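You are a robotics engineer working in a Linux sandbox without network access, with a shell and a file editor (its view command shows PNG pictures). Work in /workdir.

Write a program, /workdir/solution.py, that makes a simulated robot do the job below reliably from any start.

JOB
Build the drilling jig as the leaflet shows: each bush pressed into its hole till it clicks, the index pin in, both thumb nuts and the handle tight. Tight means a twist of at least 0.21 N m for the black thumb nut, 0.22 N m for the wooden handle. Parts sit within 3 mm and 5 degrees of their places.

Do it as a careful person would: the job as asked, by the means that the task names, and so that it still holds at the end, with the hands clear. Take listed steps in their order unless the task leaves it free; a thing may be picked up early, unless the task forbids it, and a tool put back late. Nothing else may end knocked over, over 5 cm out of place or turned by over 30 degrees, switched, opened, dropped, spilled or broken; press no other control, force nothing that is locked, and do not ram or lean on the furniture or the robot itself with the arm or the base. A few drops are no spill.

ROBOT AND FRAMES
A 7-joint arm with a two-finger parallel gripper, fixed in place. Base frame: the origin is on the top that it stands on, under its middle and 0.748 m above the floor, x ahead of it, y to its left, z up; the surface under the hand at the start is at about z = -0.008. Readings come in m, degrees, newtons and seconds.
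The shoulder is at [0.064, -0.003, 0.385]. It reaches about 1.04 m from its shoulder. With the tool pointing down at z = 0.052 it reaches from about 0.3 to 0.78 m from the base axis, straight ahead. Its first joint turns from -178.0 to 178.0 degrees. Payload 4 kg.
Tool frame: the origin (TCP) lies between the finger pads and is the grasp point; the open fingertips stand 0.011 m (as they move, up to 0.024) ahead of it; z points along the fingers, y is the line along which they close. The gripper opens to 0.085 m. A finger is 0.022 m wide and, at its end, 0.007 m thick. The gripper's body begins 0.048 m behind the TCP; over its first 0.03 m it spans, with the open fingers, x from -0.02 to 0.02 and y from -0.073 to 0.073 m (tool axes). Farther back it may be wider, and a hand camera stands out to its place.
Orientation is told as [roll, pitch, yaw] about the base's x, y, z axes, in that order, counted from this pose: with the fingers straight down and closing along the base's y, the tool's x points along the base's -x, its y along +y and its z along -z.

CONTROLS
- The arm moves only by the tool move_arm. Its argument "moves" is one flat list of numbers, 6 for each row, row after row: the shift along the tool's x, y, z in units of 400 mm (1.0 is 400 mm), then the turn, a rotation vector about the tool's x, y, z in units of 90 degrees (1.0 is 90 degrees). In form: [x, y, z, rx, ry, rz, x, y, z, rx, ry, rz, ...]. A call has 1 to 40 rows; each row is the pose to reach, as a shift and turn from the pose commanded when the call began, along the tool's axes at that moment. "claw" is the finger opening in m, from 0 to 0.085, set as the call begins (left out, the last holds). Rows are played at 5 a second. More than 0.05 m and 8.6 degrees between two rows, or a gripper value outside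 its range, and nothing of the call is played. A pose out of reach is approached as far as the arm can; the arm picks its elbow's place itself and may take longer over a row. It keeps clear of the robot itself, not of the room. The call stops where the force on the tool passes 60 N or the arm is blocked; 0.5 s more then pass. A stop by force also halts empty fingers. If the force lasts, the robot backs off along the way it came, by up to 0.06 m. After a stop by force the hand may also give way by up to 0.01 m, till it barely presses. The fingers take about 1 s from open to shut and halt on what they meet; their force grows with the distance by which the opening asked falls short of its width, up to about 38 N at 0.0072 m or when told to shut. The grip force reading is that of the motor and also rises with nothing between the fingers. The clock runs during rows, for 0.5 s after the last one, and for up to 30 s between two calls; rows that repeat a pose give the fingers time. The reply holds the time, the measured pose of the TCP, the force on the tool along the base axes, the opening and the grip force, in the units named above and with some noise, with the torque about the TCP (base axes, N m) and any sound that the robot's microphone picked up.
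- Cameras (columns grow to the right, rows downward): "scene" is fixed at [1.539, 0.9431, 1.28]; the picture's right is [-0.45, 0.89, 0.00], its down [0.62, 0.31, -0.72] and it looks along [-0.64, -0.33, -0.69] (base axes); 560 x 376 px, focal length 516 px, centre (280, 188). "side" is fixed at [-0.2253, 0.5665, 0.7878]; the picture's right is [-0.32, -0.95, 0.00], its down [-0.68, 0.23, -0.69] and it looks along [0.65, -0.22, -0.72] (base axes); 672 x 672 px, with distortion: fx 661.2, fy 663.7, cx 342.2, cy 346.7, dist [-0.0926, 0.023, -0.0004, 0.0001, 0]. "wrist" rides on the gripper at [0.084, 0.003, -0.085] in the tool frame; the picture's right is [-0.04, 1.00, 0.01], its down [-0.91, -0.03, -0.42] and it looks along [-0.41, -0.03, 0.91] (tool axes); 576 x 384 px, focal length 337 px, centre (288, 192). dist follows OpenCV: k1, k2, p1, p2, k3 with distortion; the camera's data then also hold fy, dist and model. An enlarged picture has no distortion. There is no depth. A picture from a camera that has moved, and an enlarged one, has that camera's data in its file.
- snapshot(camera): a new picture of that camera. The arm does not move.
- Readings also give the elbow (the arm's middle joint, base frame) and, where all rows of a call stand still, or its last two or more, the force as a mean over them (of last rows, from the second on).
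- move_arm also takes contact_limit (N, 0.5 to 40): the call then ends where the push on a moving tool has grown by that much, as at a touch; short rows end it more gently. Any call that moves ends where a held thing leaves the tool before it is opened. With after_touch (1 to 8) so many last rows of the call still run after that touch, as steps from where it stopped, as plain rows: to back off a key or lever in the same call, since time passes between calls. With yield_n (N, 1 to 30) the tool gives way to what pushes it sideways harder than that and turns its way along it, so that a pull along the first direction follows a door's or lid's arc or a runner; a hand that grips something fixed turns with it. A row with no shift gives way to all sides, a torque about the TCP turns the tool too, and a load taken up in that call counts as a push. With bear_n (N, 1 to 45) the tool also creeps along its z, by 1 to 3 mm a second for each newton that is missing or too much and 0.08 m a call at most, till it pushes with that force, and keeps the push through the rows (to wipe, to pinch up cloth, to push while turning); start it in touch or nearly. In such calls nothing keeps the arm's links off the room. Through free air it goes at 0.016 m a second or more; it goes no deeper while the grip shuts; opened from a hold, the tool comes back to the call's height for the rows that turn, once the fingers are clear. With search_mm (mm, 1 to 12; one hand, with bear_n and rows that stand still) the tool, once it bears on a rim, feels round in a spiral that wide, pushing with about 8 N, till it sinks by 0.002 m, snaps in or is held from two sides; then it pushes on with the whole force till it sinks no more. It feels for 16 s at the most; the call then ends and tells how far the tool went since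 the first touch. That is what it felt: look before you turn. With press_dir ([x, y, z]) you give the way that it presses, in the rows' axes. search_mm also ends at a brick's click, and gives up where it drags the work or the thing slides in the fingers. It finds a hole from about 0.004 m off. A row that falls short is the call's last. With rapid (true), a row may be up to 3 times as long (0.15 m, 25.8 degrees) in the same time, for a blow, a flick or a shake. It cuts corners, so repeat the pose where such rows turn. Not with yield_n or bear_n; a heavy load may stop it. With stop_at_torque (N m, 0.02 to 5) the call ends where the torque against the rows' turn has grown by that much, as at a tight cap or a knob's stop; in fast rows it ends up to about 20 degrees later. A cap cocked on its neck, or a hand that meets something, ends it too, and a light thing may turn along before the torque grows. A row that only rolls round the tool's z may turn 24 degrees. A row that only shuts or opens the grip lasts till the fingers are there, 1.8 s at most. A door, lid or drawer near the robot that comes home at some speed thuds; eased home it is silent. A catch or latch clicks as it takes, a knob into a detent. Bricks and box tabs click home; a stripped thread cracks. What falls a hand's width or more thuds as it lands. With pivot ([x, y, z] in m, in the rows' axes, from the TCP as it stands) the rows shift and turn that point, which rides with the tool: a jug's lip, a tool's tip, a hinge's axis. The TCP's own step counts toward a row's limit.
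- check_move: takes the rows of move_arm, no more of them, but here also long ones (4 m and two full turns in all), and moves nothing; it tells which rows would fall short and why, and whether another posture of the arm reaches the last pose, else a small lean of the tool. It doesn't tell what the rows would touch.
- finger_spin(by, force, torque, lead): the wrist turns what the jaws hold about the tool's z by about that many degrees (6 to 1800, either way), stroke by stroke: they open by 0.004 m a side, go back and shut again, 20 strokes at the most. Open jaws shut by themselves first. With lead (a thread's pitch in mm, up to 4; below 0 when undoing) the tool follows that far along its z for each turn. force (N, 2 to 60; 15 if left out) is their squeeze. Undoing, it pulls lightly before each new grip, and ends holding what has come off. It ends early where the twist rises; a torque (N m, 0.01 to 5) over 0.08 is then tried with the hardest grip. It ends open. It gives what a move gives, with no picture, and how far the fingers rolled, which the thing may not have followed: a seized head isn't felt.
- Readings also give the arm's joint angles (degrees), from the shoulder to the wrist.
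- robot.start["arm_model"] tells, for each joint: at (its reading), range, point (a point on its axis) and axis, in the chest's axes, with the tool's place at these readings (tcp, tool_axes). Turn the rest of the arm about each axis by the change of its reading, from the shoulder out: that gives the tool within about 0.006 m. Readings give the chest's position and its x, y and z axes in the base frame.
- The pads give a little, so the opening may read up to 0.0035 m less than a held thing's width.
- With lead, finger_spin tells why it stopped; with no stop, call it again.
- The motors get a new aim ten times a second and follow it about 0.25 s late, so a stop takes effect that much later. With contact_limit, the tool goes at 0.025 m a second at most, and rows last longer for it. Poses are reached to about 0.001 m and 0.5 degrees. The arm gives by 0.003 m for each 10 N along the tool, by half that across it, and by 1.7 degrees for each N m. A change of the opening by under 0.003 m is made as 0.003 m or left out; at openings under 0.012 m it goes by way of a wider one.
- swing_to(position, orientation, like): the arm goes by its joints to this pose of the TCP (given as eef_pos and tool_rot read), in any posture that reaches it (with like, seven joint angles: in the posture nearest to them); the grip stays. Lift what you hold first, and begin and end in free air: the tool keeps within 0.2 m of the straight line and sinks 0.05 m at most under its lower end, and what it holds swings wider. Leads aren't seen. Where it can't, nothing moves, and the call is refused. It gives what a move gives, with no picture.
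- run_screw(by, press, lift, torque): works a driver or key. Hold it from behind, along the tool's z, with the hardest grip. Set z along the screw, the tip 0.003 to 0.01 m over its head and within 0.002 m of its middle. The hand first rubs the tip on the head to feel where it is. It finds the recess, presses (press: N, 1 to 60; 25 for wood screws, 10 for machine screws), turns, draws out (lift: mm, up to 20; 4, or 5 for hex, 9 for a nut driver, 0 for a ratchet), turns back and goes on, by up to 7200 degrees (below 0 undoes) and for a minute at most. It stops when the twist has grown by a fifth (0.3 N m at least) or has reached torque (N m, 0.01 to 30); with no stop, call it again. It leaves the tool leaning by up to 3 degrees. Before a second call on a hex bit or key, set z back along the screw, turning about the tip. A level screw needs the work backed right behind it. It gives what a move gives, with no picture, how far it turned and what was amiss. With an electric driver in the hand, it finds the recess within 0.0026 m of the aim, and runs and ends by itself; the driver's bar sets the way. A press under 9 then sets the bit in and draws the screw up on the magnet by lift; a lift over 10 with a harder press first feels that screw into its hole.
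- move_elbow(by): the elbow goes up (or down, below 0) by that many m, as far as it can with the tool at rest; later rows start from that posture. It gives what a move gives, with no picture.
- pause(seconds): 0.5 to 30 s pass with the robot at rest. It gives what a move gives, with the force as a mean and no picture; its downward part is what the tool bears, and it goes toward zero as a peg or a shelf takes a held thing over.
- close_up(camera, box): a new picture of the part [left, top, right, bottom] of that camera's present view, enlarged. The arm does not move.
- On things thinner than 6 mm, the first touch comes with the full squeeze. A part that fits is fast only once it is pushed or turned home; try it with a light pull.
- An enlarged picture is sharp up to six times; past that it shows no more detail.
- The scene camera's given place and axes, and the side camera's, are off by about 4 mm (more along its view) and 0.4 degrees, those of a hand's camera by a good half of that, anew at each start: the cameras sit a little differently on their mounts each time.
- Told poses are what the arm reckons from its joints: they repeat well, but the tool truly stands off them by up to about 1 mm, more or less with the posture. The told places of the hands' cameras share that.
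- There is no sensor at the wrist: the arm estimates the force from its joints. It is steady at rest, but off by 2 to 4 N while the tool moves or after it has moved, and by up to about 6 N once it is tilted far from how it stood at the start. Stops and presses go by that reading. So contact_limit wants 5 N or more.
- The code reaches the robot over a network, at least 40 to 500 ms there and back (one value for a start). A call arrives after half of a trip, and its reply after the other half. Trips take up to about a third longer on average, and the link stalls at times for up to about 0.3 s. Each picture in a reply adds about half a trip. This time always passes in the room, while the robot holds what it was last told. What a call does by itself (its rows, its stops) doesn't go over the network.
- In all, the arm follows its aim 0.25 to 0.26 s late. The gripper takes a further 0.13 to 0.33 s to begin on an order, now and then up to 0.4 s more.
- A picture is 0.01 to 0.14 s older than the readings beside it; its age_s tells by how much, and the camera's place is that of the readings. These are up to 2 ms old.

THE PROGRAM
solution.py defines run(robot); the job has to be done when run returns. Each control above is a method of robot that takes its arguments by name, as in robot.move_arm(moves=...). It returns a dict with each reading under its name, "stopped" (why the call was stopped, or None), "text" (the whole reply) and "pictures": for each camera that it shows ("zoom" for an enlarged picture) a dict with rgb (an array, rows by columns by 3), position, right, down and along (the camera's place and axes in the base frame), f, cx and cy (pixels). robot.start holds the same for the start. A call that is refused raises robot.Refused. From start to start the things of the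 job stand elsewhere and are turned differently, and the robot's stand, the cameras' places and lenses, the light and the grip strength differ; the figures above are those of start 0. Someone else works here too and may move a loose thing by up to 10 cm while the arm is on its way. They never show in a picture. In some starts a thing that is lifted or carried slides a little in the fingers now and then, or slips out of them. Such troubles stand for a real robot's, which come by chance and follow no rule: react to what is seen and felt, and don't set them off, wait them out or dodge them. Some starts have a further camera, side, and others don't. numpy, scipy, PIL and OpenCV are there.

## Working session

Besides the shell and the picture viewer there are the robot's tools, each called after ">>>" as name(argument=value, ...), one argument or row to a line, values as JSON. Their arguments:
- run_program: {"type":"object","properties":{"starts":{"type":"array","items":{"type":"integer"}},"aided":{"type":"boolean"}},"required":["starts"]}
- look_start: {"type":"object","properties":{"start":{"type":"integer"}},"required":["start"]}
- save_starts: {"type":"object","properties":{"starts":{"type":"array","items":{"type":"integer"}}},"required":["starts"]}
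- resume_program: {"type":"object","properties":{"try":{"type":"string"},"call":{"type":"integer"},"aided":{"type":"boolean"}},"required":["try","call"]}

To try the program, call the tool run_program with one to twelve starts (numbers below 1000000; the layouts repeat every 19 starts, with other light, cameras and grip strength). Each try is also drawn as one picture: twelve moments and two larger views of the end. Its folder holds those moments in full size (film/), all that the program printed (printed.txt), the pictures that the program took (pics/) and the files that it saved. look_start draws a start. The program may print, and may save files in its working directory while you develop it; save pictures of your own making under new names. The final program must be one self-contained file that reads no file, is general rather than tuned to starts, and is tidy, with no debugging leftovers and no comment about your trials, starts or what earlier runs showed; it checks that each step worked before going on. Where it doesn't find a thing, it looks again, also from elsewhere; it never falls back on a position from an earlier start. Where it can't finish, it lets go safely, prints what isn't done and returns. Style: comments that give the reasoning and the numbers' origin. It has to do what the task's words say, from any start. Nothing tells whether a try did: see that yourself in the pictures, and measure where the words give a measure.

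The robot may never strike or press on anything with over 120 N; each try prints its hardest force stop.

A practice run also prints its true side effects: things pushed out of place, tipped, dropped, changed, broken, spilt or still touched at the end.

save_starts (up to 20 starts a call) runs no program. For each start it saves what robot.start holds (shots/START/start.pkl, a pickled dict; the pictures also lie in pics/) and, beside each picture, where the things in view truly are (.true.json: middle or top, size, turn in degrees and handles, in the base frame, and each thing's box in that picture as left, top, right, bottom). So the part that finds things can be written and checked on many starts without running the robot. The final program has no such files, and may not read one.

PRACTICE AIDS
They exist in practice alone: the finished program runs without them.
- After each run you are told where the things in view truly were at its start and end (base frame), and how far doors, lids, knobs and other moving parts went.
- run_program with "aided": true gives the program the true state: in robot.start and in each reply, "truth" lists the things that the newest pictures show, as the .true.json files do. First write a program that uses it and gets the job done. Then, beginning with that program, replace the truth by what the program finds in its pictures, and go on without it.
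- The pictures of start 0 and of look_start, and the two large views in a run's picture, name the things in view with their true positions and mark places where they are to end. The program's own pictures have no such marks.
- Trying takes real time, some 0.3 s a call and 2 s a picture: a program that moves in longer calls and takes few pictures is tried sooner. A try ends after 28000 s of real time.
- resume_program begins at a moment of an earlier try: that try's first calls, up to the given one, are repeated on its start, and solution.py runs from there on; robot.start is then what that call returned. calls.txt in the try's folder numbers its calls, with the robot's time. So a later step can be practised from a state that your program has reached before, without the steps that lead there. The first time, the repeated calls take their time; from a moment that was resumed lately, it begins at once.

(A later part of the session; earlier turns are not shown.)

>>> run_program(
  starts=[312,313,314,315,316,317,318],
  aided=false,
)

```text
start 312: the program ran to its end; ended at 1730 s after 724 calls; force stops 0; side effects: none; picture: runs/027_start312/film.png
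truly, at the start (base frame, m): jig plate middle [0.595, 0.111, 0.026], turned -58.0 degrees; red index pin middle [0.674, -0.055, 0.015], turned 145.0 degrees; beech fence middle [0.346, 0.034, 0.004], turned 43.0 degrees; aluminium spacer middle [0.918, 0.148, -0.001], turned -101.0 degrees; aluminium spacer middle [0.606, 0.3, -0.001], turned -99.0 degrees; gold drill bush middle [0.511, -0.094, 0.004], turned 111.0 degrees; gold drill bush middle [0.442, 0.05, 0.004], turned -25.0 degrees; silver drill bush middle [0.276, -0.173, 0.004], turned 86.0 degrees; silver drill bush middle [0.637, -0.084, 0.004], turned -139.0 degrees; silver drill bush middle [0.328, -0.199, 0.004], turned 142.0 degrees; silver drill bush middle [0.555, -0.024, 0.004], turned 57.0 degrees; gold drill bush middle [0.462, -0.168, 0.004], turned -158.0 degrees; black thumb nut middle [0.707, 0.245, 0.004], turned -47.0 degrees; black thumb nut middle [0.745, 0.305, 0.004], turned 22.0 degrees; wooden handle middle [0.767, 0.407, 0.012], turned -124.0 degrees; leaflet middle [0.414, 0.325, 0.127], turned 36.0 degrees
truly, at the end (base frame, m): jig plate middle [0.595, 0.111, 0.026], turned -58.0 degrees; red index pin middle [0.505, 0.187, 0.021], turned 179.0 degrees; beech fence middle [0.624, 0.13, 0.028], turned -58.0 degrees; aluminium spacer middle [0.67, 0.058, 0.041], turned -22.0 degrees; aluminium spacer middle [0.579, 0.202, 0.041], turned -80.0 degrees; gold drill bush middle [0.539, 0.133, 0.017], turned -45.0 degrees; gold drill bush middle [0.522, 0.16, 0.017], turned -85.0 degrees; silver drill bush middle [0.574, 0.079, 0.017], turned -64.0 degrees; silver drill bush middle [0.608, 0.025, 0.017], turned -86.0 degrees; silver drill bush middle [0.591, 0.052, 0.017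], turned -60.0 degrees; silver drill bush middle [0.556, 0.106, 0.017], turned -63.0 degrees; gold drill bush middle [0.625, -0.002, 0.017], turned -73.0 degrees; black thumb nut middle [0.579, 0.202, 0.054], turned -47.0 degrees; black thumb nut middle [0.67, 0.058, 0.054], turned -4.0 degrees; wooden handle middle [0.624, 0.13, 0.068], turned -88.0 degrees; leaflet middle [0.414, 0.325, 0.127], turned 36.0 degrees
The jig is built.

start 313: the program ran to its end; ended at 2279 s after 864 calls; force stops 0; side effects: none; picture: runs/027_start313/film.png
truly, at the start (base frame, m): jig plate middle [0.639, 0.067, 0.024], turned 161.0 degrees; red index pin middle [0.506, -0.087, 0.013], turned 40.0 degrees; beech fence middle [0.505, 0.325, 0.002], turned 45.0 degrees; aluminium spacer middle [0.636, 0.36, -0.003], turned 146.0 degrees; aluminium spacer middle [0.616, 0.312, -0.003], turned 156.0 degrees; gold drill bush middle [0.393, 0.158, 0.002], turned -28.0 degrees; gold drill bush middle [0.368, -0.259, 0.002], turned -35.0 degrees; silver drill bush middle [0.249, -0.113, 0.002], turned -98.0 degrees; silver drill bush middle [0.36, 0.109, 0.002], turned 75.0 degrees; silver drill bush middle [0.474, 0.218, 0.002], turned -64.0 degrees; silver drill bush middle [0.332, 0.042, 0.002], turned -40.0 degrees; gold drill bush middle [0.325, 0.14, 0.002], turned 8.0 degrees; black thumb nut middle [0.76, 0.257, 0.002], turned -57.0 degrees; black thumb nut middle [0.791, 0.214, 0.002], turned -129.0 degrees; wooden handle middle [0.705, 0.324, 0.011], turned 174.0 degrees; drilled block middle [0.389, -0.067, 0.004], turned 36.0 degrees
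truly, at the end (base frame, m): jig plate middle [0.639, 0.067, 0.024], turned 162.0 degrees; red index pin middle [0.756, 0.064, 0.019], turned 56.0 degrees; beech fence middle [0.628, 0.033, 0.026], turned -19.0 degrees; aluminium spacer middle [0.709, 0.007, 0.039], turned -159.0 degrees; aluminium spacer middle [0.547, 0.061, 0.039], turned 108.0 degrees; gold drill bush middle [0.544, 0.136, 0.016], turned 99.0 degrees; gold drill bush middle [0.695, 0.085, 0.016], turned 144.0 degrees; silver drill bush middle [0.574, 0.125, 0.016], turned 174.0 degrees; silver drill bush middle [0.665, 0.095, 0.016], turned 171.0 degrees; silver drill bush middle [0.604, 0.115, 0.016], turned 90.0 degrees; silver drill bush middle [0.635, 0.105, 0.016], turned 106.0 degrees; gold drill bush middle [0.726, 0.075, 0.016], turned 122.0 degrees; black thumb nut middle [0.547, 0.061, 0.052], turned -71.0 degrees; black thumb nut middle [0.708, 0.007, 0.052], turned -172.0 degrees; wooden handle middle [0.628, 0.034, 0.066], turned 53.0 degrees; drilled block middle [0.389, -0.067, 0.004], turned 36.0 degrees
Trying again: the gold bush is not where it was.
The jig is built.

start 314: the program ran to its end; ended at 1752 s after 708 calls; force stops 0; side effects: none; picture: runs/027_start314/film.png
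truly, at the start (base frame, m): jig plate middle [0.512, 0.155, 0.027], turned 45.0 degrees; red index pin middle [0.456, -0.152, 0.016], turned -67.0 degrees; beech fence middle [0.427, 0.242, 0.005], turned -125.0 degrees; aluminium spacer middle [0.687, 0.189, 0.0], turned 32.0 degrees; aluminium spacer middle [0.703, 0.285, 0.0], turned -66.0 degrees; gold drill bush middle [0.321, 0.119, 0.005], turned -119.0 degrees; gold drill bush middle [0.556, 0.044, 0.005], turned -72.0 degrees; silver drill bush middle [0.397, -0.19, 0.005], turned -77.0 degrees; silver drill bush middle [0.5, -0.012, 0.005], turned -160.0 degrees; silver drill bush middle [0.529, -0.104, 0.005], turned -33.0 degrees; silver drill bush middle [0.155, -0.007, 0.005], turned 105.0 degrees; gold drill bush middle [0.289, 0.015, 0.005], turned 105.0 degrees; black thumb nut middle [0.662, 0.093, 0.005], turned -83.0 degrees; black thumb nut middle [0.691, 0.336, 0.005], turned 169.0 degrees; wooden handle middle [0.586, 0.348, 0.014], turned 49.0 degrees; drilled block middle [0.362, -0.09, 0.007], turned 51.0 degrees
truly, at the end (base frame, m): jig plate middle [0.512, 0.155, 0.027], turned 45.0 degrees; red index pin middle [0.458, 0.052, 0.022], turned -34.0 degrees; beech fence middle [0.487, 0.18, 0.029], turned -135.0 degrees; aluminium spacer middle [0.426, 0.12, 0.042], turned -41.0 degrees; aluminium spacer middle [0.548, 0.24, 0.042], turned -124.0 degrees; gold drill bush middle [0.503, 0.097, 0.018], turned -16.0 degrees; gold drill bush middle [0.616, 0.21, 0.018], turned -90.0 degrees; silver drill bush middle [0.593, 0.187, 0.018], turned -107.0 degrees; silver drill bush middle [0.571, 0.164, 0.018], turned 75.0 degrees; silver drill bush middle [0.548, 0.142, 0.018],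 turned 104.0 degrees; silver drill bush middle [0.525, 0.119, 0.018], turned -131.0 degrees; gold drill bush middle [0.48, 0.074, 0.018], turned 71.0 degrees; black thumb nut middle [0.547, 0.24, 0.055], turned -86.0 degrees; black thumb nut middle [0.427, 0.12, 0.055], turned 146.0 degrees; wooden handle middle [0.487, 0.18, 0.069], turned 77.0 degrees; leaflet middle [0.316, 0.348, 0.129], turned 46.0 degrees
The jig is built.

start 315: the program ran to its end; ended at 1817 s after 798 calls; force stops 0; side effects: none; picture: runs/027_start315/film.png
truly, at the start (base frame, m): jig plate middle [0.138, -0.556, 0.03], turned 126.0 degrees; red index pin middle [-0.131, -0.365, 0.019], turned 149.0 degrees; beech fence middle [0.268, -0.339, 0.008], turned -38.0 degrees; aluminium spacer middle [0.222, -0.404, 0.003], turned -27.0 degrees; aluminium spacer middle [0.358, -0.652, 0.003], turned 59.0 degrees; gold drill bush middle [-0.081, -0.555, 0.008], turned -119.0 degrees; gold drill bush middle [0.058, -0.255, 0.008], turned -56.0 degrees; silver drill bush middle [0.096, -0.186, 0.008], turned -161.0 degrees; silver drill bush middle [-0.024, -0.163, 0.008], turned 11.0 degrees; silver drill bush middle [0.138, -0.312, 0.008], turned 166.0 degrees; silver drill bush middle [-0.134, -0.263, 0.008], turned 178.0 degrees; gold drill bush middle [0.044, -0.155, 0.008], turned -20.0 degrees; black thumb nut middle [0.455, -0.523, 0.008], turned -72.0 degrees; black thumb nut middle [0.533, -0.604, 0.008], turned -124.0 degrees; wooden handle middle [0.28, -0.437, 0.017], turned -42.0 degrees; leaflet middle [0.329, -0.183, 0.132], turned -40.0 degrees
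truly, at the end (base frame, m): jig plate middle [0.138, -0.555, 0.03], turned 126.0 degrees; red index pin middle [0.231, -0.626, 0.025], turned -127.0 degrees; beech fence middle [0.109, -0.576, 0.032], turned -54.0 degrees; aluminium spacer middle [0.159, -0.645, 0.045], turned -50.0 degrees; aluminium spacer middle [0.061, -0.506, 0.045], turned -38.0 degrees; gold drill bush middle [0.101, -0.444, 0.021], turned -158.0 degrees; gold drill bush middle [0.194, -0.574, 0.021], turned 174.0 degrees; silver drill bush middle [0.12, -0.47, 0.021], turned -162.0 degrees; silver drill bush middle [0.157, -0.522, 0.021], turned -173.0 degrees; silver drill bush middle [0.176, -0.548, 0.021], turned -159.0 degrees; silver drill bush middle [0.138, -0.496, 0.021], turned -178.0 degrees; gold drill bush middle [0.213, -0.6, 0.021], turned 25.0 degrees; black thumb nut middle [0.159, -0.645, 0.058], turned -121.0 degrees; black thumb nut middle [0.06, -0.507, 0.058], turned 168.0 degrees; wooden handle middle [0.109, -0.576, 0.072], turned -33.0 degrees; drilled block middle [-0.004, -0.317, 0.01], turned -39.0 degrees
Trying again: the silver bush is not where it was.
The jig is built.

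start 316: the program ran to its end; ended at 2009 s after 931 calls; force stops 0; side effects: none; picture: runs/027_start316/film.png
truly, at the start (base frame, m): jig plate middle [0.714, 0.16, 0.03], turned -39.0 degrees; red index pin middle [0.621, 0.062, 0.019], turned 41.0 degrees; beech fence middle [0.429, 0.264, 0.008], turned 55.0 degrees; aluminium spacer middle [0.544, 0.37, 0.003], turned -62.0 degrees; aluminium spacer middle [0.91, 0.334, 0.003], turned 3.0 degrees; gold drill bush middle [0.294, -0.049, 0.008], turned 33.0 degrees; gold drill bush middle [0.5, -0.132, 0.008], turned -69.0 degrees; silver drill bush middle [0.27, 0.05, 0.008], turned -2.0 degrees; silver drill bush middle [0.316, 0.079, 0.008], turned -156.0 degrees; silver drill bush middle [0.528, 0.064, 0.008], turned 142.0 degrees; silver drill bush middle [0.56, -0.108, 0.008], turned -23.0 degrees; gold drill bush middle [0.42, 0.146, 0.008], turned -112.0 degrees; black thumb nut middle [0.52, 0.172, 0.008], turned 69.0 degrees; black thumb nut middle [0.703, 0.383, 0.008], turned -132.0 degrees; wooden handle middle [0.823, 0.358, 0.017], turned 14.0 degrees; leaflet middle [0.364, 0.41, 0.132], turned 50.0 degrees
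truly, at the end (base frame, m): jig plate middle [0.685, 0.133, 0.03], turned -64.0 degrees; red index pin middle [0.604, 0.219, 0.025], turned 61.0 degrees; beech fence middle [0.717, 0.149, 0.032], turned -64.0 degrees; aluminium spacer middle [0.679, 0.225, 0.045], turned -108.0 degrees; aluminium spacer middle [0.754, 0.073, 0.045], turned -90.0 degrees; gold drill bush middle [0.618, 0.19, 0.022], turned 113.0 degrees; gold drill bush middle [0.632, 0.161, 0.022], turned -123.0 degrees; silver drill bush middle [0.647, 0.132, 0.022], turned 113.0 degrees; silver drill bush middle [0.689, 0.046, 0.022], turned -149.0 degrees; silver drill bush middle [0.675, 0.075, 0.022], turned -127.0 degrees; silver drill bush middle [0.661, 0.104, 0.022], turned -127.0 degrees; gold drill bush middle [0.704, 0.018, 0.022], turned -123.0 degrees; black thumb nut middle [0.679, 0.225, 0.058], turned 53.0 degrees; black thumb nut middle [0.754, 0.073, 0.058], turned 179.0 degrees; wooden handle middle [0.716, 0.149, 0.072], turned -104.0 degrees; drilled block middle [0.456, -0.033, 0.01], turned 50.0 degrees
Trying again: the silver bush in hole 4 does not go in.
Trying again: the silver bush is not where it was.
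Trying again: the jig is still too far off.
The jig is built.

start 317: the program ran to its end; ended at 1635 s after 659 calls; force stops 0; side effects: none; picture: runs/027_start317/film.png
truly, at the start (base frame, m): jig plate middle [0.471, 0.161, 0.026], turned 44.0 degrees; red index pin middle [0.376, -0.122, 0.015], turned -38.0 degrees; beech fence middle [0.388, 0.231, 0.004], turned -133.0 degrees; aluminium spacer middle [0.645, 0.082, -0.001], turned -38.0 degrees; aluminium spacer middle [0.805, 0.271, -0.001], turned -17.0 degrees; gold drill bush middle [0.156, -0.101, 0.004], turned -172.0 degrees; gold drill bush middle [0.527, 0.007, 0.004], turned -30.0 degrees; silver drill bush middle [0.189, 0.021, 0.004], turned -175.0 degrees; silver drill bush middle [0.41, -0.13, 0.004], turned -134.0 degrees; silver drill bush middle [0.573, -0.031, 0.004], turned -161.0 degrees; silver drill bush middle [0.303, 0.03, 0.004], turned 91.0 degrees; gold drill bush middle [0.223, -0.197, 0.004], turned -140.0 degrees; black thumb nut middle [0.687, 0.385, 0.004], turned 60.0 degrees; black thumb nut middle [0.589, 0.079, 0.004], turned -148.0 degrees; wooden handle middle [0.727, 0.267, 0.013], turned -33.0 degrees; drilled block middle [0.324, -0.07, 0.006], turned 46.0 degrees
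truly, at the end (base frame, m): jig plate middle [0.471, 0.161, 0.026], turned 44.0 degrees; red index pin middle [0.415, 0.059, 0.021], turned 10.0 degrees; beech fence middle [0.446, 0.186, 0.028], turned -136.0 degrees; aluminium spacer middle [0.385, 0.127, 0.041], turned 54.0 degrees; aluminium spacer middle [0.507, 0.246, 0.041], turned -8.0 degrees; gold drill bush middle [0.461, 0.103, 0.017], turned -35.0 degrees; gold drill bush middle [0.438, 0.08, 0.017], turned -71.0 degrees; silver drill bush middle [0.53, 0.17, 0.017], turned -31.0 degrees; silver drill bush middle [0.553, 0.192, 0.017], turned -125.0 degrees; silver drill bush middle [0.484, 0.125, 0.017], turned -41.0 degrees; silver drill bush middle [0.507, 0.147, 0.017], turned 90.0 degrees; gold drill bush middle [0.576, 0.214, 0.017], turned -61.0 degrees; black thumb nut middle [0.507, 0.246, 0.054], turned 49.0 degrees; black thumb nut middle [0.386, 0.127, 0.054], turned -137.0 degrees; wooden handle middle [0.447, 0.186, 0.068], turned -15.0 degrees; leaflet middle [0.312, 0.36, 0.128], turned 49.0 degrees
The jig is built.

start 318: the program ran to its end; ended at 2120 s after 817 calls; force stops 0; side effects: none; picture: runs/027_start318/film.png
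truly, at the start (base frame, m): jig plate middle [0.478, 0.218, 0.029], turned 177.0 degrees; red index pin middle [0.648, 0.16, 0.018], turned 11.0 degrees; beech fence middle [0.452, 0.082, 0.007], turned -167.0 degrees; aluminium spacer middle [0.489, 0.352, 0.002], turned -86.0 degrees; aluminium spacer middle [0.065, 0.245, 0.002], turned 30.0 degrees; gold drill bush middle [0.752, 0.117, 0.007], turned -104.0 degrees; gold drill bush middle [0.707, 0.072, 0.007], turned -138.0 degrees; silver drill bush middle [0.721, 0.364, 0.007], turned -137.0 degrees; silver drill bush middle [0.631, 0.06, 0.007], turned 80.0 degrees; silver drill bush middle [0.74, 0.033, 0.007], turned 4.0 degrees; silver drill bush middle [0.451, 0.389, 0.007], turned 159.0 degrees; gold drill bush middle [0.545, 0.328, 0.007], turned -168.0 degrees; black thumb nut middle [0.574, 0.38, 0.007], turned 72.0 degrees; black thumb nut middle [0.247, 0.304, 0.007], turned 146.0 degrees; wooden handle middle [0.218, 0.07, 0.016], turned -147.0 degrees; leaflet middle [0.498, -0.074, 0.13], turned -176.0 degrees
truly, at the end (base frame, m): jig plate middle [0.478, 0.218, 0.029], turned 177.0 degrees; red index pin middle [0.591, 0.246, 0.024], turned 26.0 degrees; beech fence middle [0.475, 0.183, 0.031], turned 176.0 degrees; aluminium spacer middle [0.56, 0.178, 0.044], turned -104.0 degrees; aluminium spacer middle [0.391, 0.188, 0.044], turned -27.0 degrees; gold drill bush middle [0.56, 0.248, 0.02], turned 90.0 degrees; gold drill bush middle [0.528, 0.25, 0.02], turned -110.0 degrees; silver drill bush middle [0.464, 0.254, 0.02], turned 79.0 degrees; silver drill bush middle [0.496, 0.252, 0.02], turned 143.0 degrees; silver drill bush middle [0.4, 0.258, 0.02], turned -6.0 degrees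; silver drill bush middle [0.432, 0.256, 0.02], turned 100.0 degrees; gold drill bush middle [0.368, 0.26, 0.02], turned 146.0 degrees; black thumb nut middle [0.391, 0.188, 0.057], turned 48.0 degrees; black thumb nut middle [0.56, 0.178, 0.057], turned 98.0 degrees; wooden handle middle [0.476, 0.183, 0.071], turned -41.0 degrees; leaflet middle [0.498, -0.074, 0.13], turned -176.0 degrees
Trying again: the silver bush is not where it was.
Trying again: there is no clear way for the arm.
The jig is built.
```

```bash
cd /workdir && head -5 runs/027_start316/calls.txt | cut -c1-250; for d in runs/026_* runs/027_*; do echo -n "$(basename $d):$(grep -ci click $d/calls.txt) "; done; echo; grep -n -E "contact_limit.{0,4}30" runs/027_start316/calls.txt | cut -c1-300; cat dev/t_job.py; sed -n 1,40p dev/dbg.py | cut -c1-160
```

```text
1 1.1 s pause
2 1.2 s snapshot
3 2.6 s move_arm
4 2.8 s close_up
5 6.3 s swing_to
026_start300:0 026_start301:0 026_start302:0 026_start303:0 026_start304:0 026_start305:0 026_start306:0 026_start307:0 026_start308:0 026_start309:0 026_start310:0 026_start311:0 027_start312:0 027_start313:0 027_start314:0 027_start315:0 027_start316:0 027_start317:0 027_start318:0 
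for n in('inspect','feel_table','search'): trace(Bench,n,n!='search',(lambda r:False) if n=='search' else None)
for n in('take','put_down','make_room'): trace(Hand,n)
for n in('assemble','insert','feel','press','tighten','bring_within_reach','check_upright'): trace(Job,n)
trace(Hand,'plan',False)
def _delta(name,k):
    f=G[name]
    def g(*a):
        r=f(*a); d=Rotation.from_matrix(axes_of(r[0])@axes_of(a[k]).T).as_rotvec()/DEG
        say(name,brief(a[0]),type(a[1]).__name__[:4],'d',(origin(r[0])-origin(a[k]))*1e3,d if k==3 else round(d[2],2),f'share {r[1]:.2f}'); return r
    G[name]=g
_delta('track',2); _delta('track_in_hand',3)
_brief=brief
def brief(v): return f'grasp {v.cost:.1f} lean {lean_of(v.way[-1])/DEG:.0f} o{v.opening*1e3:.0f} w{v.width*1e3:.0f} hold {_brief(v.hold)}' if isinstance(v,Grasp) else _brief(v)
_lg=Hand.let_go
SEAT=[None]
_aim=Job.aim
def _aim2(self,seat): SEAT[:]=[self,seat]; return _aim(self,seat)
Job.aim=_aim2
def _letgo(self):
    P=self.bench.all(PLATE)
    if P and self.arm.load and traceback.extract_stack(limit=2)[0].name=='insert':
        seat=SEAT[1]; X=self.arm.T@self.arm.load.T; d=origin(X)-origin(P[0].T@seat.T); y=self.arm.T[:3,1]
        say('LETGO',seat.kind.name,'along,across,up',np.array([d@np.cross(y,UP),d@y,d[2]])*1e3,'cam slant',round(lean_of(self.arm.T@self.arm.told_mount)/DEG),'F',np.array([self.arm.force@np.cross(y,UP),self.arm.force@y]))
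    _lg(self)
Hand.let_go=_letgo
_route=Room.route
def _rt(self,start,goal,*a):
    r=_route(self,start,goal,*a)
    if r and BENCH[0].arm.load:
        st=[start,*r]; P=origin(forward(np.concatenate([np.linspace(a,b,20) for a,b in zip(st,st[1:])]))[0]); d=unit((P[-1]-P[0])*[1,1,0])
        say('ROUTE',len(r),'maxz',round(P[:,2].max(),2),'off',round(np.abs((P-P[0])@np.cross(d,UP)).max(),2),'len',round(norm(np.diff(P,axis=0)).sum(),2),'direct',round(norm(P[-1]-P[0]),2),'dq',round(sum(np.abs(b-a).max() for a,b in zip(st,st[1:]))/DEG))
    return r
Room.route=_rt
run=guarded(run)

# ======== debug hooks ========
import pickle, time, functools, traceback, io
np.set_printoptions(suppress=True, linewidth=220, precision=2)
PICS=[]; DEPTH=[0]; CALLS=[0]; NOW=[0.]; EVENTS=[]
def brief(v):
    if isinstance(v,Kind): return v.name
    if isinstance(v,Thing): return f'<{v.kind.name} {brief(v.T)}>'
    if isinstance(v,Picture): return f'pic{getattr(v,"no","?")}'
    if isinstance(v,np.ndarray):
        if v.shape==(4,4):
            t=tilt_of(v)/DEG
            return f'{np.round(origin(v)*1000,1)} t{t:.1f} y{bearing(v[:,0] if t<20 or t>160 else v[:,2])/DEG:.1f}'
        if v.shape==(3,): return str(np.round(v*1000,1))
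        if v.shape==(7,): return str(np.round(v/DEG))
        return f'arr{v.shape}'
    if isinstance(v,(float,np.floating)): return f'{v:.4g}'
    if isinstance(v,(tuple,list)):
        if v and isinstance(v[0],Solid): return '-'
        if v is TURNED_KINDS: return 'all'
        return '('+', '.join(brief(x) for x in v[:9])+')'
    if isinstance(v,dict): return '{'+', '.join(f'{brief(k)}:{brief(x)}' for k,x in v.items())+'}'
    if isinstance(v,(str,int,bool,np.bool_,type(None))): return str(v)
    return getattr(v,'name',type(v).__name__)
LOGF=io.StringIO()
def say(*a): _print(f'{NOW[0]:7.1f} #{CALLS[0]:<4d}'+' '*DEPTH[0],*a,file=LOGF)
import builtins; _print=builtins.print
SAID=[]
def print(*a):
    if SAID.count(a)<2: _print(f'#{CALLS[0]}',*[str(x).replace('Trying again: ','')[:700 if 'File' in str(x) else 70] for x in a])
    SAID.append(a); say('PRINT',*a)
def trace(owner,name,enter=True,when=None):
    f=owner[name] if isinstance(owner,dict) else getattr(owner,name)
    @functools.wraps(f)
    def g(*a,**k):
        sig=name+'('+', '.join([brief(x) for x in a[0 if isinstance(owner,dict) else 1:]]+[f'{n}={brief(x)}' for n,x in k.items()])+')'
        if enter: say(sig)
        DEPTH[0]+=1; t=time.process_time()
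        try: r=f(*a,**k)
        except Setback as e:
```

View /workdir/runs/027_start316/film.png

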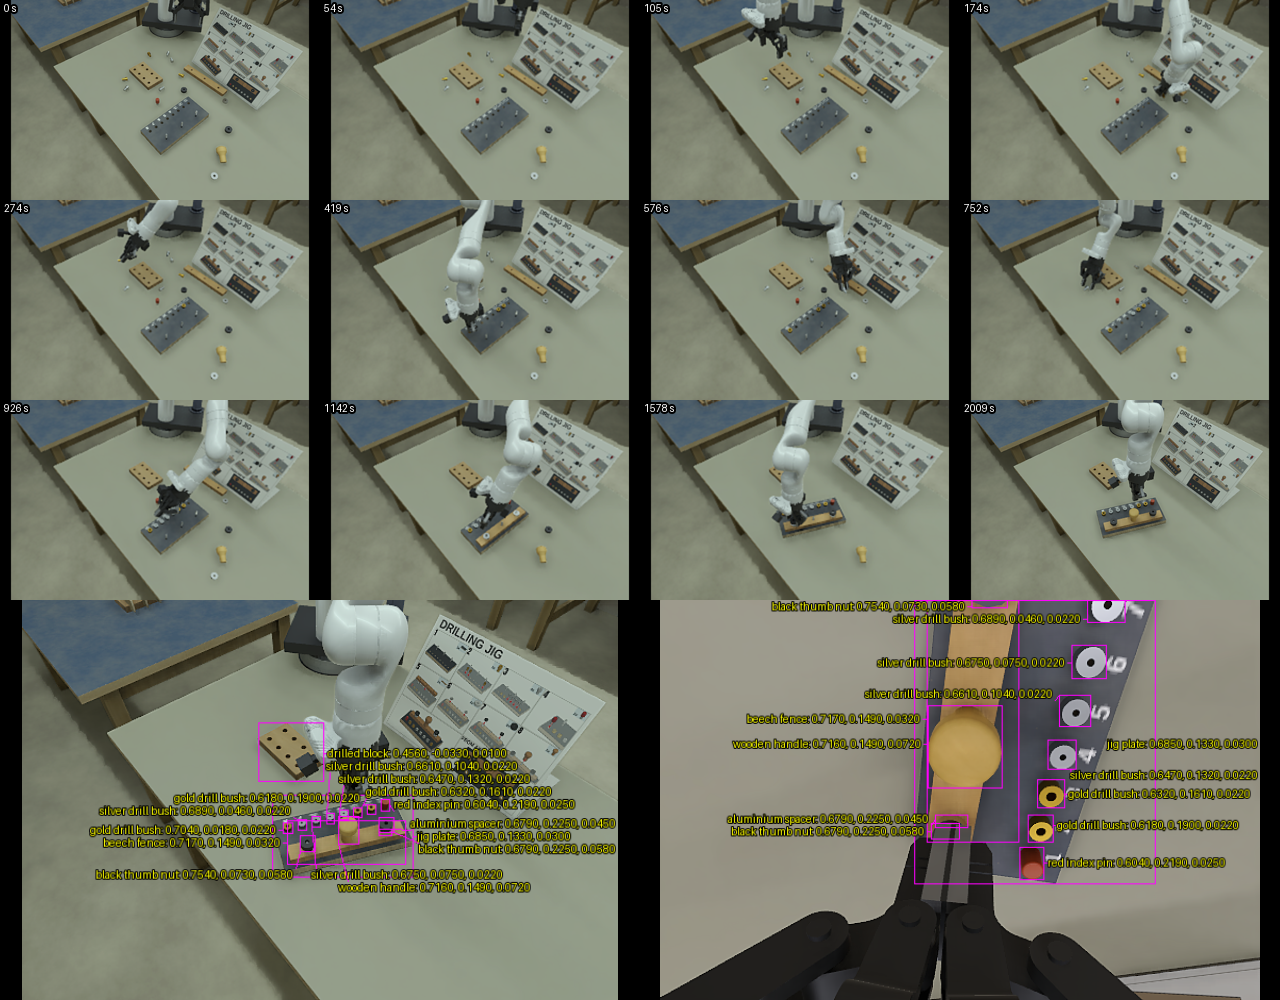

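```bash
cd /workdir && cat src/50_arm.py src/60_bench.py
```

```text
# ---------------------------------------------------------------------------
# The robot's controls.
# ---------------------------------------------------------------------------

ROW_TIME = 0.2
TOUCH = 6.0  # N; the force reading is off by up to 4 N while the arm moves
CREEP = 0.008  # m/s; a stop comes 0.25 s late, which then adds about 4 N


@dataclass(eq=False)
class Thing:
    kind: Kind
    T: np.ndarray


class Refusal(Setback):
    """The robot would not take a call."""


def picture_of(data, error=np.eye(4), tint=1.0):
    axes = Rotation.from_matrix(np.c_[data["right"], data["down"], data["along"]]).as_matrix()
    return Picture(np.minimum(data["rgb"] / tint, 255), pose(data["position"], axes) @ error,
                   data["f"], (data["cx"] - 0.5, data["cy"] - 0.5))


class Arm:
    """The controls in terms of poses, the latest readings, and what the fingers hold."""

    def __init__(self, robot):
        self.robot = robot
        self.load = None  # the held Thing, with its pose in the tool's frame
        self.clicked = False  # whether the microphone has heard a part snap home
        self.call("pause", seconds=0.5)
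        self.lens = picture_of(robot.snapshot(camera="wrist")["pictures"]["wrist"])
        self.told_mount = inverse(self.T) @ self.lens.T
        self.camera_error, self.tint = np.eye(4), np.ones(3)  # until they are measured

    def call(self, control, **arguments):
        try:
            reply = getattr(self.robot, control)(**arguments)
        except self.robot.Refused as refusal:
            raise Refusal(f"{control} was refused: {refusal}") from refusal
        turned = Rotation.from_euler("xyz", reply["tool_rot"], degrees=True).as_matrix()
        self.T = pose(reply["eef_pos"], turned @ TOOL_DOWN)
        self.q = np.array(reply["joint angles"]) * DEG
        self.width, self.stopped = reply["gripper_width"], reply["stopped"] or ""
        self.force = np.array(reply["contact_force"])
        self.clicked |= "snap" in str(reply.get("heard"))
        if self.load and ("left the tool" in self.stopped or self.width < 3 * MM):
            name, self.load = self.load.kind.name, None
            raise Setback(f"the {name} slipped out of the fingers")
        return reply

    def move(self, T, speed=0.12, limit=None):
        """Goes straight to T, or until the push has grown by limit. Tells if it got there."""
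        step = inverse(self.T) @ T
        twist = Rotation.from_matrix(axes_of(step)).as_rotvec()
        # A call has up to 40 rows, in units of 0.4 m and 90 degrees, 8.6 degrees apart at most.
        count = int(max(norm(origin(step)) / speed / ROW_TIME, norm(twist) / (6 * DEG))) + 1
        rows = np.linspace(0, np.r_[origin(step) / 0.4, twist / (90 * DEG)], min(count, 40) + 1)[1:]
        options = {"contact_limit": limit} if limit else {}
        self.call("move_arm", moves=rows.ravel().tolist(), **options)
        return not self.stopped

    def shift(self, by, speed=0.12, limit=None):
        return self.move(shifted(self.T, by), speed, limit)

    def approach(self, T):
        """Goes gently to T, and tells whether it got there before it met anything.

        The force reading may pass the limit in free air, so it takes two stops to count.
        """
        return any(self.move(T, 0.02, TOUCH) or norm(origin(self.T - T)) < 2 * MM for _ in range(2))

    def settle(self, T):
        """Goes to T and takes out most of the millimetre or so that a single move leaves.

        The joints stick and slip, so a full correction would overshoot.
        """
        self.move(T, 0.06)
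        for _ in range(3):
            if norm(origin(T - self.T)[:2]) > 0.25 * MM:
                self.move(shifted(T, 0.3 * origin(self.T - T)), 0.06)
        if norm(origin(T - self.T)) > 4 * MM:
            raise Setback("the arm did not get to its place")

    def set_opening(self, opening):
        if abs(opening - self.width) > 1 * MM:
            self.call("move_arm", moves=[0.0] * 6, claw=float(opening))

    def swing(self, goal, stride):
        """A straight joint move, in parts short enough that swing_to adds no detour."""
        count = int(np.abs(goal - self.q).max() / stride) + 1
        for q in np.linspace(self.q, goal, count + 1)[1:]:
            T = forward(q)[0]
            angles = Rotation.from_matrix(axes_of(T) @ TOOL_DOWN).as_euler("xyz", degrees=True)
            self.call("swing_to", position=origin(T).tolist(), orientation=angles.tolist(),
                      like=(q / DEG).tolist())
            if self.stopped:
                raise Setback(f"the arm was stopped on its way: {self.stopped}")

    def balls(self):
        """The hand and its load as they are now."""
        balls = hand_balls(self.width)
        return np.vstack([balls, load_balls(self.load.kind, self.load.T)]) if self.load else balls

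    def picture(self, point=None, radius=1.0):
        """An enlarged picture of what is within radius of the point, or of the whole view."""
        size = self.lens.size
        centre = half = size / 2
        if point is not None:
            self.lens.T = self.T @ self.told_mount @ self.camera_error
            half = size * np.clip(radius / self.lens.pixel_size(point) / size[1], 1 / 12, 1 / 2)
            centre = self.lens.project(point).clip(half, size - half)
        box = np.rint(np.r_[centre - half, centre + half]).astype(int).tolist()
        data = self.robot.close_up(camera="wrist", box=box)["pictures"]["zoom"]
        picture = picture_of(data, self.camera_error, self.tint)
        self.T = picture.T @ inverse(self.told_mount @ self.camera_error)  # the newest reading
        picture.cover_hand(self.T, self.width)
        return picture


def solid_points(solid):
    """Points on a solid, 12 mm apart at the most."""
    x, y, z = (np.linspace(-h, h, int(h / (6 * MM)) + 2) for h in solid.half)
    plan = heading(circle(12))[:, :2] * x[-1] if solid.is_round else itertools.product(x, y)
    return apply(solid.T, [(*p, height) for p in plan for height in z])


def load_balls(kind, T):
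    """A part at pose T, as balls of no size."""
    points = np.concatenate([solid_points(solid) for solid in placed(kind.shape.solids, T)])
    return np.pad(points, ((0, 0), (0, 1)))


# ---------------------------------------------------------------------------
# The bench: what lies where, and the looking that keeps that up to date.
# ---------------------------------------------------------------------------

TALLEST_THING = 0.28  # the leaflet, with the table's height in doubt
OVER_THE_JIG = 0.14  # with the tool so high, the fingers pass over all but the leaflet
CAMERA_DOWN = np.array([EY, EX, -UP]).T
# A thing is looked at 8 degrees above the picture's middle, clear of the fingertips.
GAZE = pose(axes=turn(EX, 8 * DEG))
# Shares of a thing's edges: a true find shows 0.8 and more of them, a chance one under 0.7.
FOUND, STILL_THERE = 0.76, 0.6


class Missing(Exception):
    """A thing was not found in a search of the whole table."""


class Bench:
    def __init__(self, arm):
        self.arm, self.rng = arm, np.random.default_rng(0)
        self.table, self.table_felt = 0.0, False  # the robot stands on it, about
        self.things = []
        self.emptied = []  # places from which a part was taken
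        self.jig = jig_shape([])
        # Before the hand travels on, it rises to this height by the way that it came down.
        self.free_height, self.way_up = TALLEST_THING + 0.1, UP

    def all(self, kind):
        return [thing for thing in self.things if thing.kind is kind]

    def the(self, kind):
        """A thing of that kind, first one that lies on another. It is sought if none is known."""
        self.search([kind])
        if not self.all(kind):
            raise Missing(f"no {kind.name} is to be seen")
        return max(self.all(kind), key=lambda thing: underside(kind, thing.T) > self.table + 0.01)

    def add(self, kind, T):
        self.things.append(Thing(kind, T))
        return self.things[-1]

    def forget(self, thing):
        self.things = [other for other in self.things if other is not thing]

    def ground(self):
        """Places that are known to be on the table."""
        return np.array(self.emptied + [origin(thing.T) for thing in self.things])

    def shape(self, kind):
        return self.jig if kind is PLATE else kind.shape

    def solids(self, without=None, kinds=FLAT_KINDS + TURNED_KINDS):
        return [solid for thing in self.things if thing is not without and thing.kind in kinds
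                for solid in placed(self.shape(thing.kind).solids, thing.T)]

    def screens(self, without=None):
        """All that can stand in the camera's way, apart from the hand."""
        load = self.arm.load
        held = placed(load.kind.shape.solids, self.arm.T @ load.T) if load else []
        return STAND + self.solids(without) + held

    def room(self, floor=0.0):
        return Room(self.table + (floor if self.all(LEAFLET) else TALLEST_THING), self.solids())

    # -- Getting about --

    def rise(self):
        left = self.free_height - self.arm.T[2, 3]
        if left > 3 * MM:
            self.arm.shift(self.way_up / self.way_up[2] * left, 0.06)

    def travel(self, q):
        """Goes to a posture. With the floor raised so, it also clears parts not yet seen."""
        self.rise()
        self.free_height = -np.inf
        room = self.room(floor=20 * MM)
        for refusals in range(4):
            stops = room.route(self.arm.q, q, self.arm.balls(), self.rng, refusals)
            if stops is None:
                break
            with suppress(Refusal):
                for stop in stops:
                    self.arm.swing(stop, (60 - 12 * refusals) * DEG)
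                self.free_height = self.arm.T[2, 3]
                return
        raise Setback("there is no clear way for the arm")

    def go(self, ways, opening, dislike=0.0):
        """Travels to the beginning of the best of the ways, and returns its index.

        Along the way the fingers are that far open.
        """
        q, cost = self.room().rate(ways, hand_balls(opening), self.arm.q)
        best = np.argmin(cost + dislike)
        if np.isinf((cost + dislike)[best]):
            raise Setback("the arm cannot get there")
        self.rise()
        if not self.arm.load and opening < self.arm.width:
            self.arm.set_opening(opening)
        self.travel(q[best])
        self.way_up = origin(ways[best, 0] - ways[best, -1]) if ways.shape[1] > 1 else UP
        if not self.arm.load:
            self.arm.set_opening(opening)
        return best

    def view(self, point, distance, slants, headings=circle(12), of=None):
        """Aims the camera at a point from one of the slants (degrees), the earlier the better.

        A little chance in the choice lets a second look come from elsewhere.
        """
        towards, rank, farther = grid(headings, range(len(slants)), (0, 0.3)).T
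        R = turn(UP, towards) @ turn(EY, -np.take(slants, rank.astype(int)) * DEG) @ CAMERA_DOWN
        eyes = point - R[..., 2] * distance * (1 + farther[:, None])
        patch, solids = point + heading(circle(8)) * 15 * MM, STAND + self.solids(of)
        hidden = behind(solids, patch, eyes[:, None]).mean(1)
        tools = pose(eyes, R) @ inverse(self.arm.told_mount @ GAZE)
        self.go(tools[:, None], FULL_OPENING,
                0.3 * rank + 5 * (hidden + farther) + 0.3 * self.rng.random(len(tools)))

    # -- Finding things --

    def search(self, kinds, rounds=(1, 2, 3)):
        """Looks over the table, near the hand first, until all of these kinds are known.

        Each round looks from between the last one's views and heeds fainter spots. From
        round 1 on it looks on top of things too, and from round 2 on it doubts the parts it knows.
        """
        focus = np.r_[origin(self.arm.T)[:2], self.table]
        foot = np.r_[SHOULDER[:2], self.table]
        for round_ in rounds:
            # Three rings of views 0.3 m apart cover all that the arm can reach.
            points = [foot + heading(bearing(focus - foot) + angle + round_ * 2.4 / count) * radius
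                      for radius, count in ((0.24, 5), (0.5, 10), (0.77, 14))
                      for angle in circle(count)]
            points = [p for p in points if not self.table_felt
                      or norm(p - self.ground()).min() < 0.4 + 0.05 * round_]
            for point in [focus] + sorted(points, key=lambda p: norm(p - focus)):
                missing = [kind for kind in kinds if len(self.all(kind)) < kinds.count(kind)]
                if not missing:
                    return
                with suppress(Setback):
                    if missing[0] in TURNED_KINDS:
                        self.view(point, 0.42, (20, 30, 10, -15))
                        self.take_stock(round_, missing[0] if round_ else None)
                    else:
                        self.view(point, 0.56, (10, 0, 20))
                        self.note_flats(self.arm.picture(), on_top=round_ > 0)

    def take_stock(self, round_=0, wanted=None):
        """Notes the things in the present view, as thoroughly as that round of a search does."""
        picture = self.arm.picture()
        self.note_flats(picture)
        if not self.table_felt:
            return
        flats = STAND + self.solids(kinds=FLAT_KINDS)
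        table = Solid(pose(np.r_[SHOULDER[:2], self.table]), (1.02, 1.02, 0), True)  # within reach
        boards = [solid for solid in flats if not solid.is_round and solid.top() < 0.12]
        for ground in [table] + boards * (round_ > 0):
            known = [solid for solid in (flats if round_ > 1 else self.screens())
                     if solid.top() > ground.top() + 1 * MM]
            spots = [spot for spot, salience in find_spots(picture, ground.top(), known)
                     if salience > 3 - 0.4 * round_ and ground.distance(spot) < 1 * MM]
            for spot in spots[:16]:
                if round_ > 1 or self.room().solid_gap(spot + UP[None] * 7 * MM, 0) > 4 * MM:
                    self.note_part(spot, wanted)

    def note_flats(self, picture, on_top=False):
        """Checks the known flat things against the picture, and seeks the others in it."""
        for kind in FLAT_KINDS:
            shape, known = self.shape(kind), next(iter(self.all(kind)), None)
            if known and share_in_view(picture, shape, known.T, self.screens(known)) < 0.55:
                continue
            if known:
                with suppress(Setback):
                    self.check(known, picture, 10 * MM)
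                    continue
            may_have_fallen = on_top and self.table_felt and kind is FENCE
            for height in (0, 20 * MM, 45 * MM) if may_have_fallen else (0,):
                T, share, in_view = find_flat(picture, kind, shape, self.table + height,
                                              self.screens(), aslant=height > 0)
                sure = share > FOUND + 0.05 and in_view > 0.6 or share > 0.95 and in_view > 0.45
                if sure and self.can_be_at(kind, T):
                    self.add(kind, T)
                    break
            if known and not self.all(LEAFLET) and kind is LEAFLET:
                self.things.append(known)  # it hardly shows edge on, and is too tall to forget

    def can_be_at(self, kind, T):
        """A flat thing goes through no other, and wood far from the plate is furniture."""
        room = Room(self.table, self.solids(kinds=FLAT_KINDS))
        clear = room.solid_gap(load_balls(kind, T)[:, :3], 0) > -8 * MM
        near = kind is PLATE or any(norm(origin(plate.T - T)) < 0.5 for plate in self.all(PLATE))
        return kind is LEAFLET or clear and near

    def note_part(self, spot, wanted=None):
        """Looks closely at a spot, and notes the turned part that lies there, if any.

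        A part of the wanted kind is also sought in the odd poses that a fall can leave it in.
        """
        picture = self.arm.picture(spot + UP * 12 * MM, 50 * MM)
        for plate in self.all(PLATE):  # so that nothing built in is taken for a loose part
            for solid in placed(self.jig.solids, plate.T):
                if solid.is_round and solid.top() > plate.T[2, 3] + PLATE_TOP + 1 * MM:
                    picture.fill(picture.covered, solid_points(solid))
        screens = self.screens(self.part_at(spot))
        kind, T, share = identify(picture, spot, TURNED_KINDS, screens)
        if wanted and kind and share < FOUND:
            kind, T, share = identify(picture, spot, [wanted], screens, propped=True)
            share -= 0.08  # more freedom makes a chance fit better
        if share < FOUND:
            return None
        self.forget(self.part_at(middle(kind, T)))
        return self.add(kind, T)

    def part_at(self, point):
        return next((thing for thing in self.things if thing.kind in TURNED_KINDS
                     and norm((middle(thing.kind, thing.T) - point)[:2]) < 15 * MM), None)

    def check(self, thing, picture, span=6 * MM):
        """Measures a thing anew in the picture, or forgets it if it is no longer there."""
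        rise = 0.3 if thing.kind in TURNED_KINDS else 1 if self.table_felt else 5
        T, share = track(picture, self.shape(thing.kind), thing.T, span, self.screens(thing),
                         rise * MM)
        if share < STILL_THERE:
            self.forget(thing)
            self.free_height = max(self.free_height, self.table + OVER_THE_JIG)
            raise Setback(f"the {thing.kind.name} is not where it was")
        thing.T = T

    def inspect(self, thing):
        """Takes a close look at a loose thing and at what is round it, and returns it as seen."""
        kind, centre = thing.kind, middle(thing.kind, thing.T)
        if kind in FLAT_KINDS:
            self.view(centre, 0.3, (15, 25, 5, 35), of=thing)
            picture = self.arm.picture()
            try:
                self.check(thing, picture, 10 * MM)
            except Setback:
                self.note_flats(picture, on_top=True)
            self.take_stock()
            found = next(iter(self.all(kind)), None)
        else:
            try:
                self.view(centre, 0.22, (30, 20, 40, 10, -15, 50, -30), of=thing)
            finally:
                self.forget(thing)
            found = self.note_part(np.r_[centre[:2], underside(kind, thing.T)], kind)
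            self.take_stock()
        if found not in self.all(kind):
            raise Setback(f"the {kind.name} is not where it was")
        return found

    # -- Measuring --

    def calibrate(self):
        """Measures how the hand camera truly sits."""
        arm = self.arm
        self.rise()
        arm.set_opening(FULL_OPENING)
        picture = arm.picture()
        picture.covered[:] = 0
        error, share = camera_error(picture, arm.T)
        if share < 0.85:
            self.view(origin(arm.T) * [1, 1, 0], 0.56, (10, 0, 20))  # for another background
            raise Setback("the camera does not see the fingers clearly")
        arm.camera_error = arm.camera_error @ error

    def hover(self, point, height, opening=0.0):
        """Brings the fingertips over a point of the jig, upright if the arm reaches so far."""
        tools, leans = pinches(point, 0, opening, circle(12), (0, 8, 16, 25))
        self.go(descents(tools, height, 3 * MM), opening, 8 * leans)

    def feel_table(self):
        """Measures the table's height with a touch on the plate."""
        self.hover(apply(self.inspect(self.the(PLATE)).T, UP * PLATE_TOP), 30 * MM)
        if self.arm.shift(-UP * 55 * MM, CREEP, TOUCH):
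            raise Setback("the plate was not felt where it was seen")
        self.table, self.table_felt = tip_height(self.arm.T, 0) - PLATE_TOP, True
        for thing in self.things:
            thing.T[2, 3] += self.table - underside(thing.kind, thing.T)

    def read_leaflet(self):
        """The kind of part for each hole, from the colours in the "from above" drawing."""
        leaflet = self.the(LEAFLET)
        facing = bearing(leaflet.T[:, 1]) + np.linspace(-0.9, 0.9, 7)
        self.view(apply(leaflet.T @ PAGE, (0.04, 0.1, 0)), 0.42, (35, 25, 15, 5), facing, leaflet)
        self.check(leaflet, self.arm.picture(), 20 * MM)
        # A head is drawn 9.5 mm wide; a ring at 3.4 mm misses both its rim and its bore.
        dots = np.pad(DRAWING_AT + np.multiply(HOLES, DRAWING_SCALE), ((0, 0), (0, 1)))
        rings = apply(leaflet.T @ PAGE, (dots[:, None] + heading(circle(16)) * 3.4) * MM)
        picture = self.arm.picture(rings.mean((0, 1)), 65 * MM)
        paper = np.percentile(picture.rgb, 85, (0, 1))
        r, g, b = (np.median(sample(picture.rgb, picture.project(rings)), 1) / paper).T
        kinds = list(np.where(g / r < 0.62, PIN, np.where(b / r < 0.72, GOLD, SILVER)))
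        if not picture.shows(rings).all() or kinds.count(PIN) != 1:
            raise Setback("the leaflet could not be read")
        self.arm.tint = self.arm.tint * paper / paper[1]  # white paper shows the light's colour
        return kinds
```

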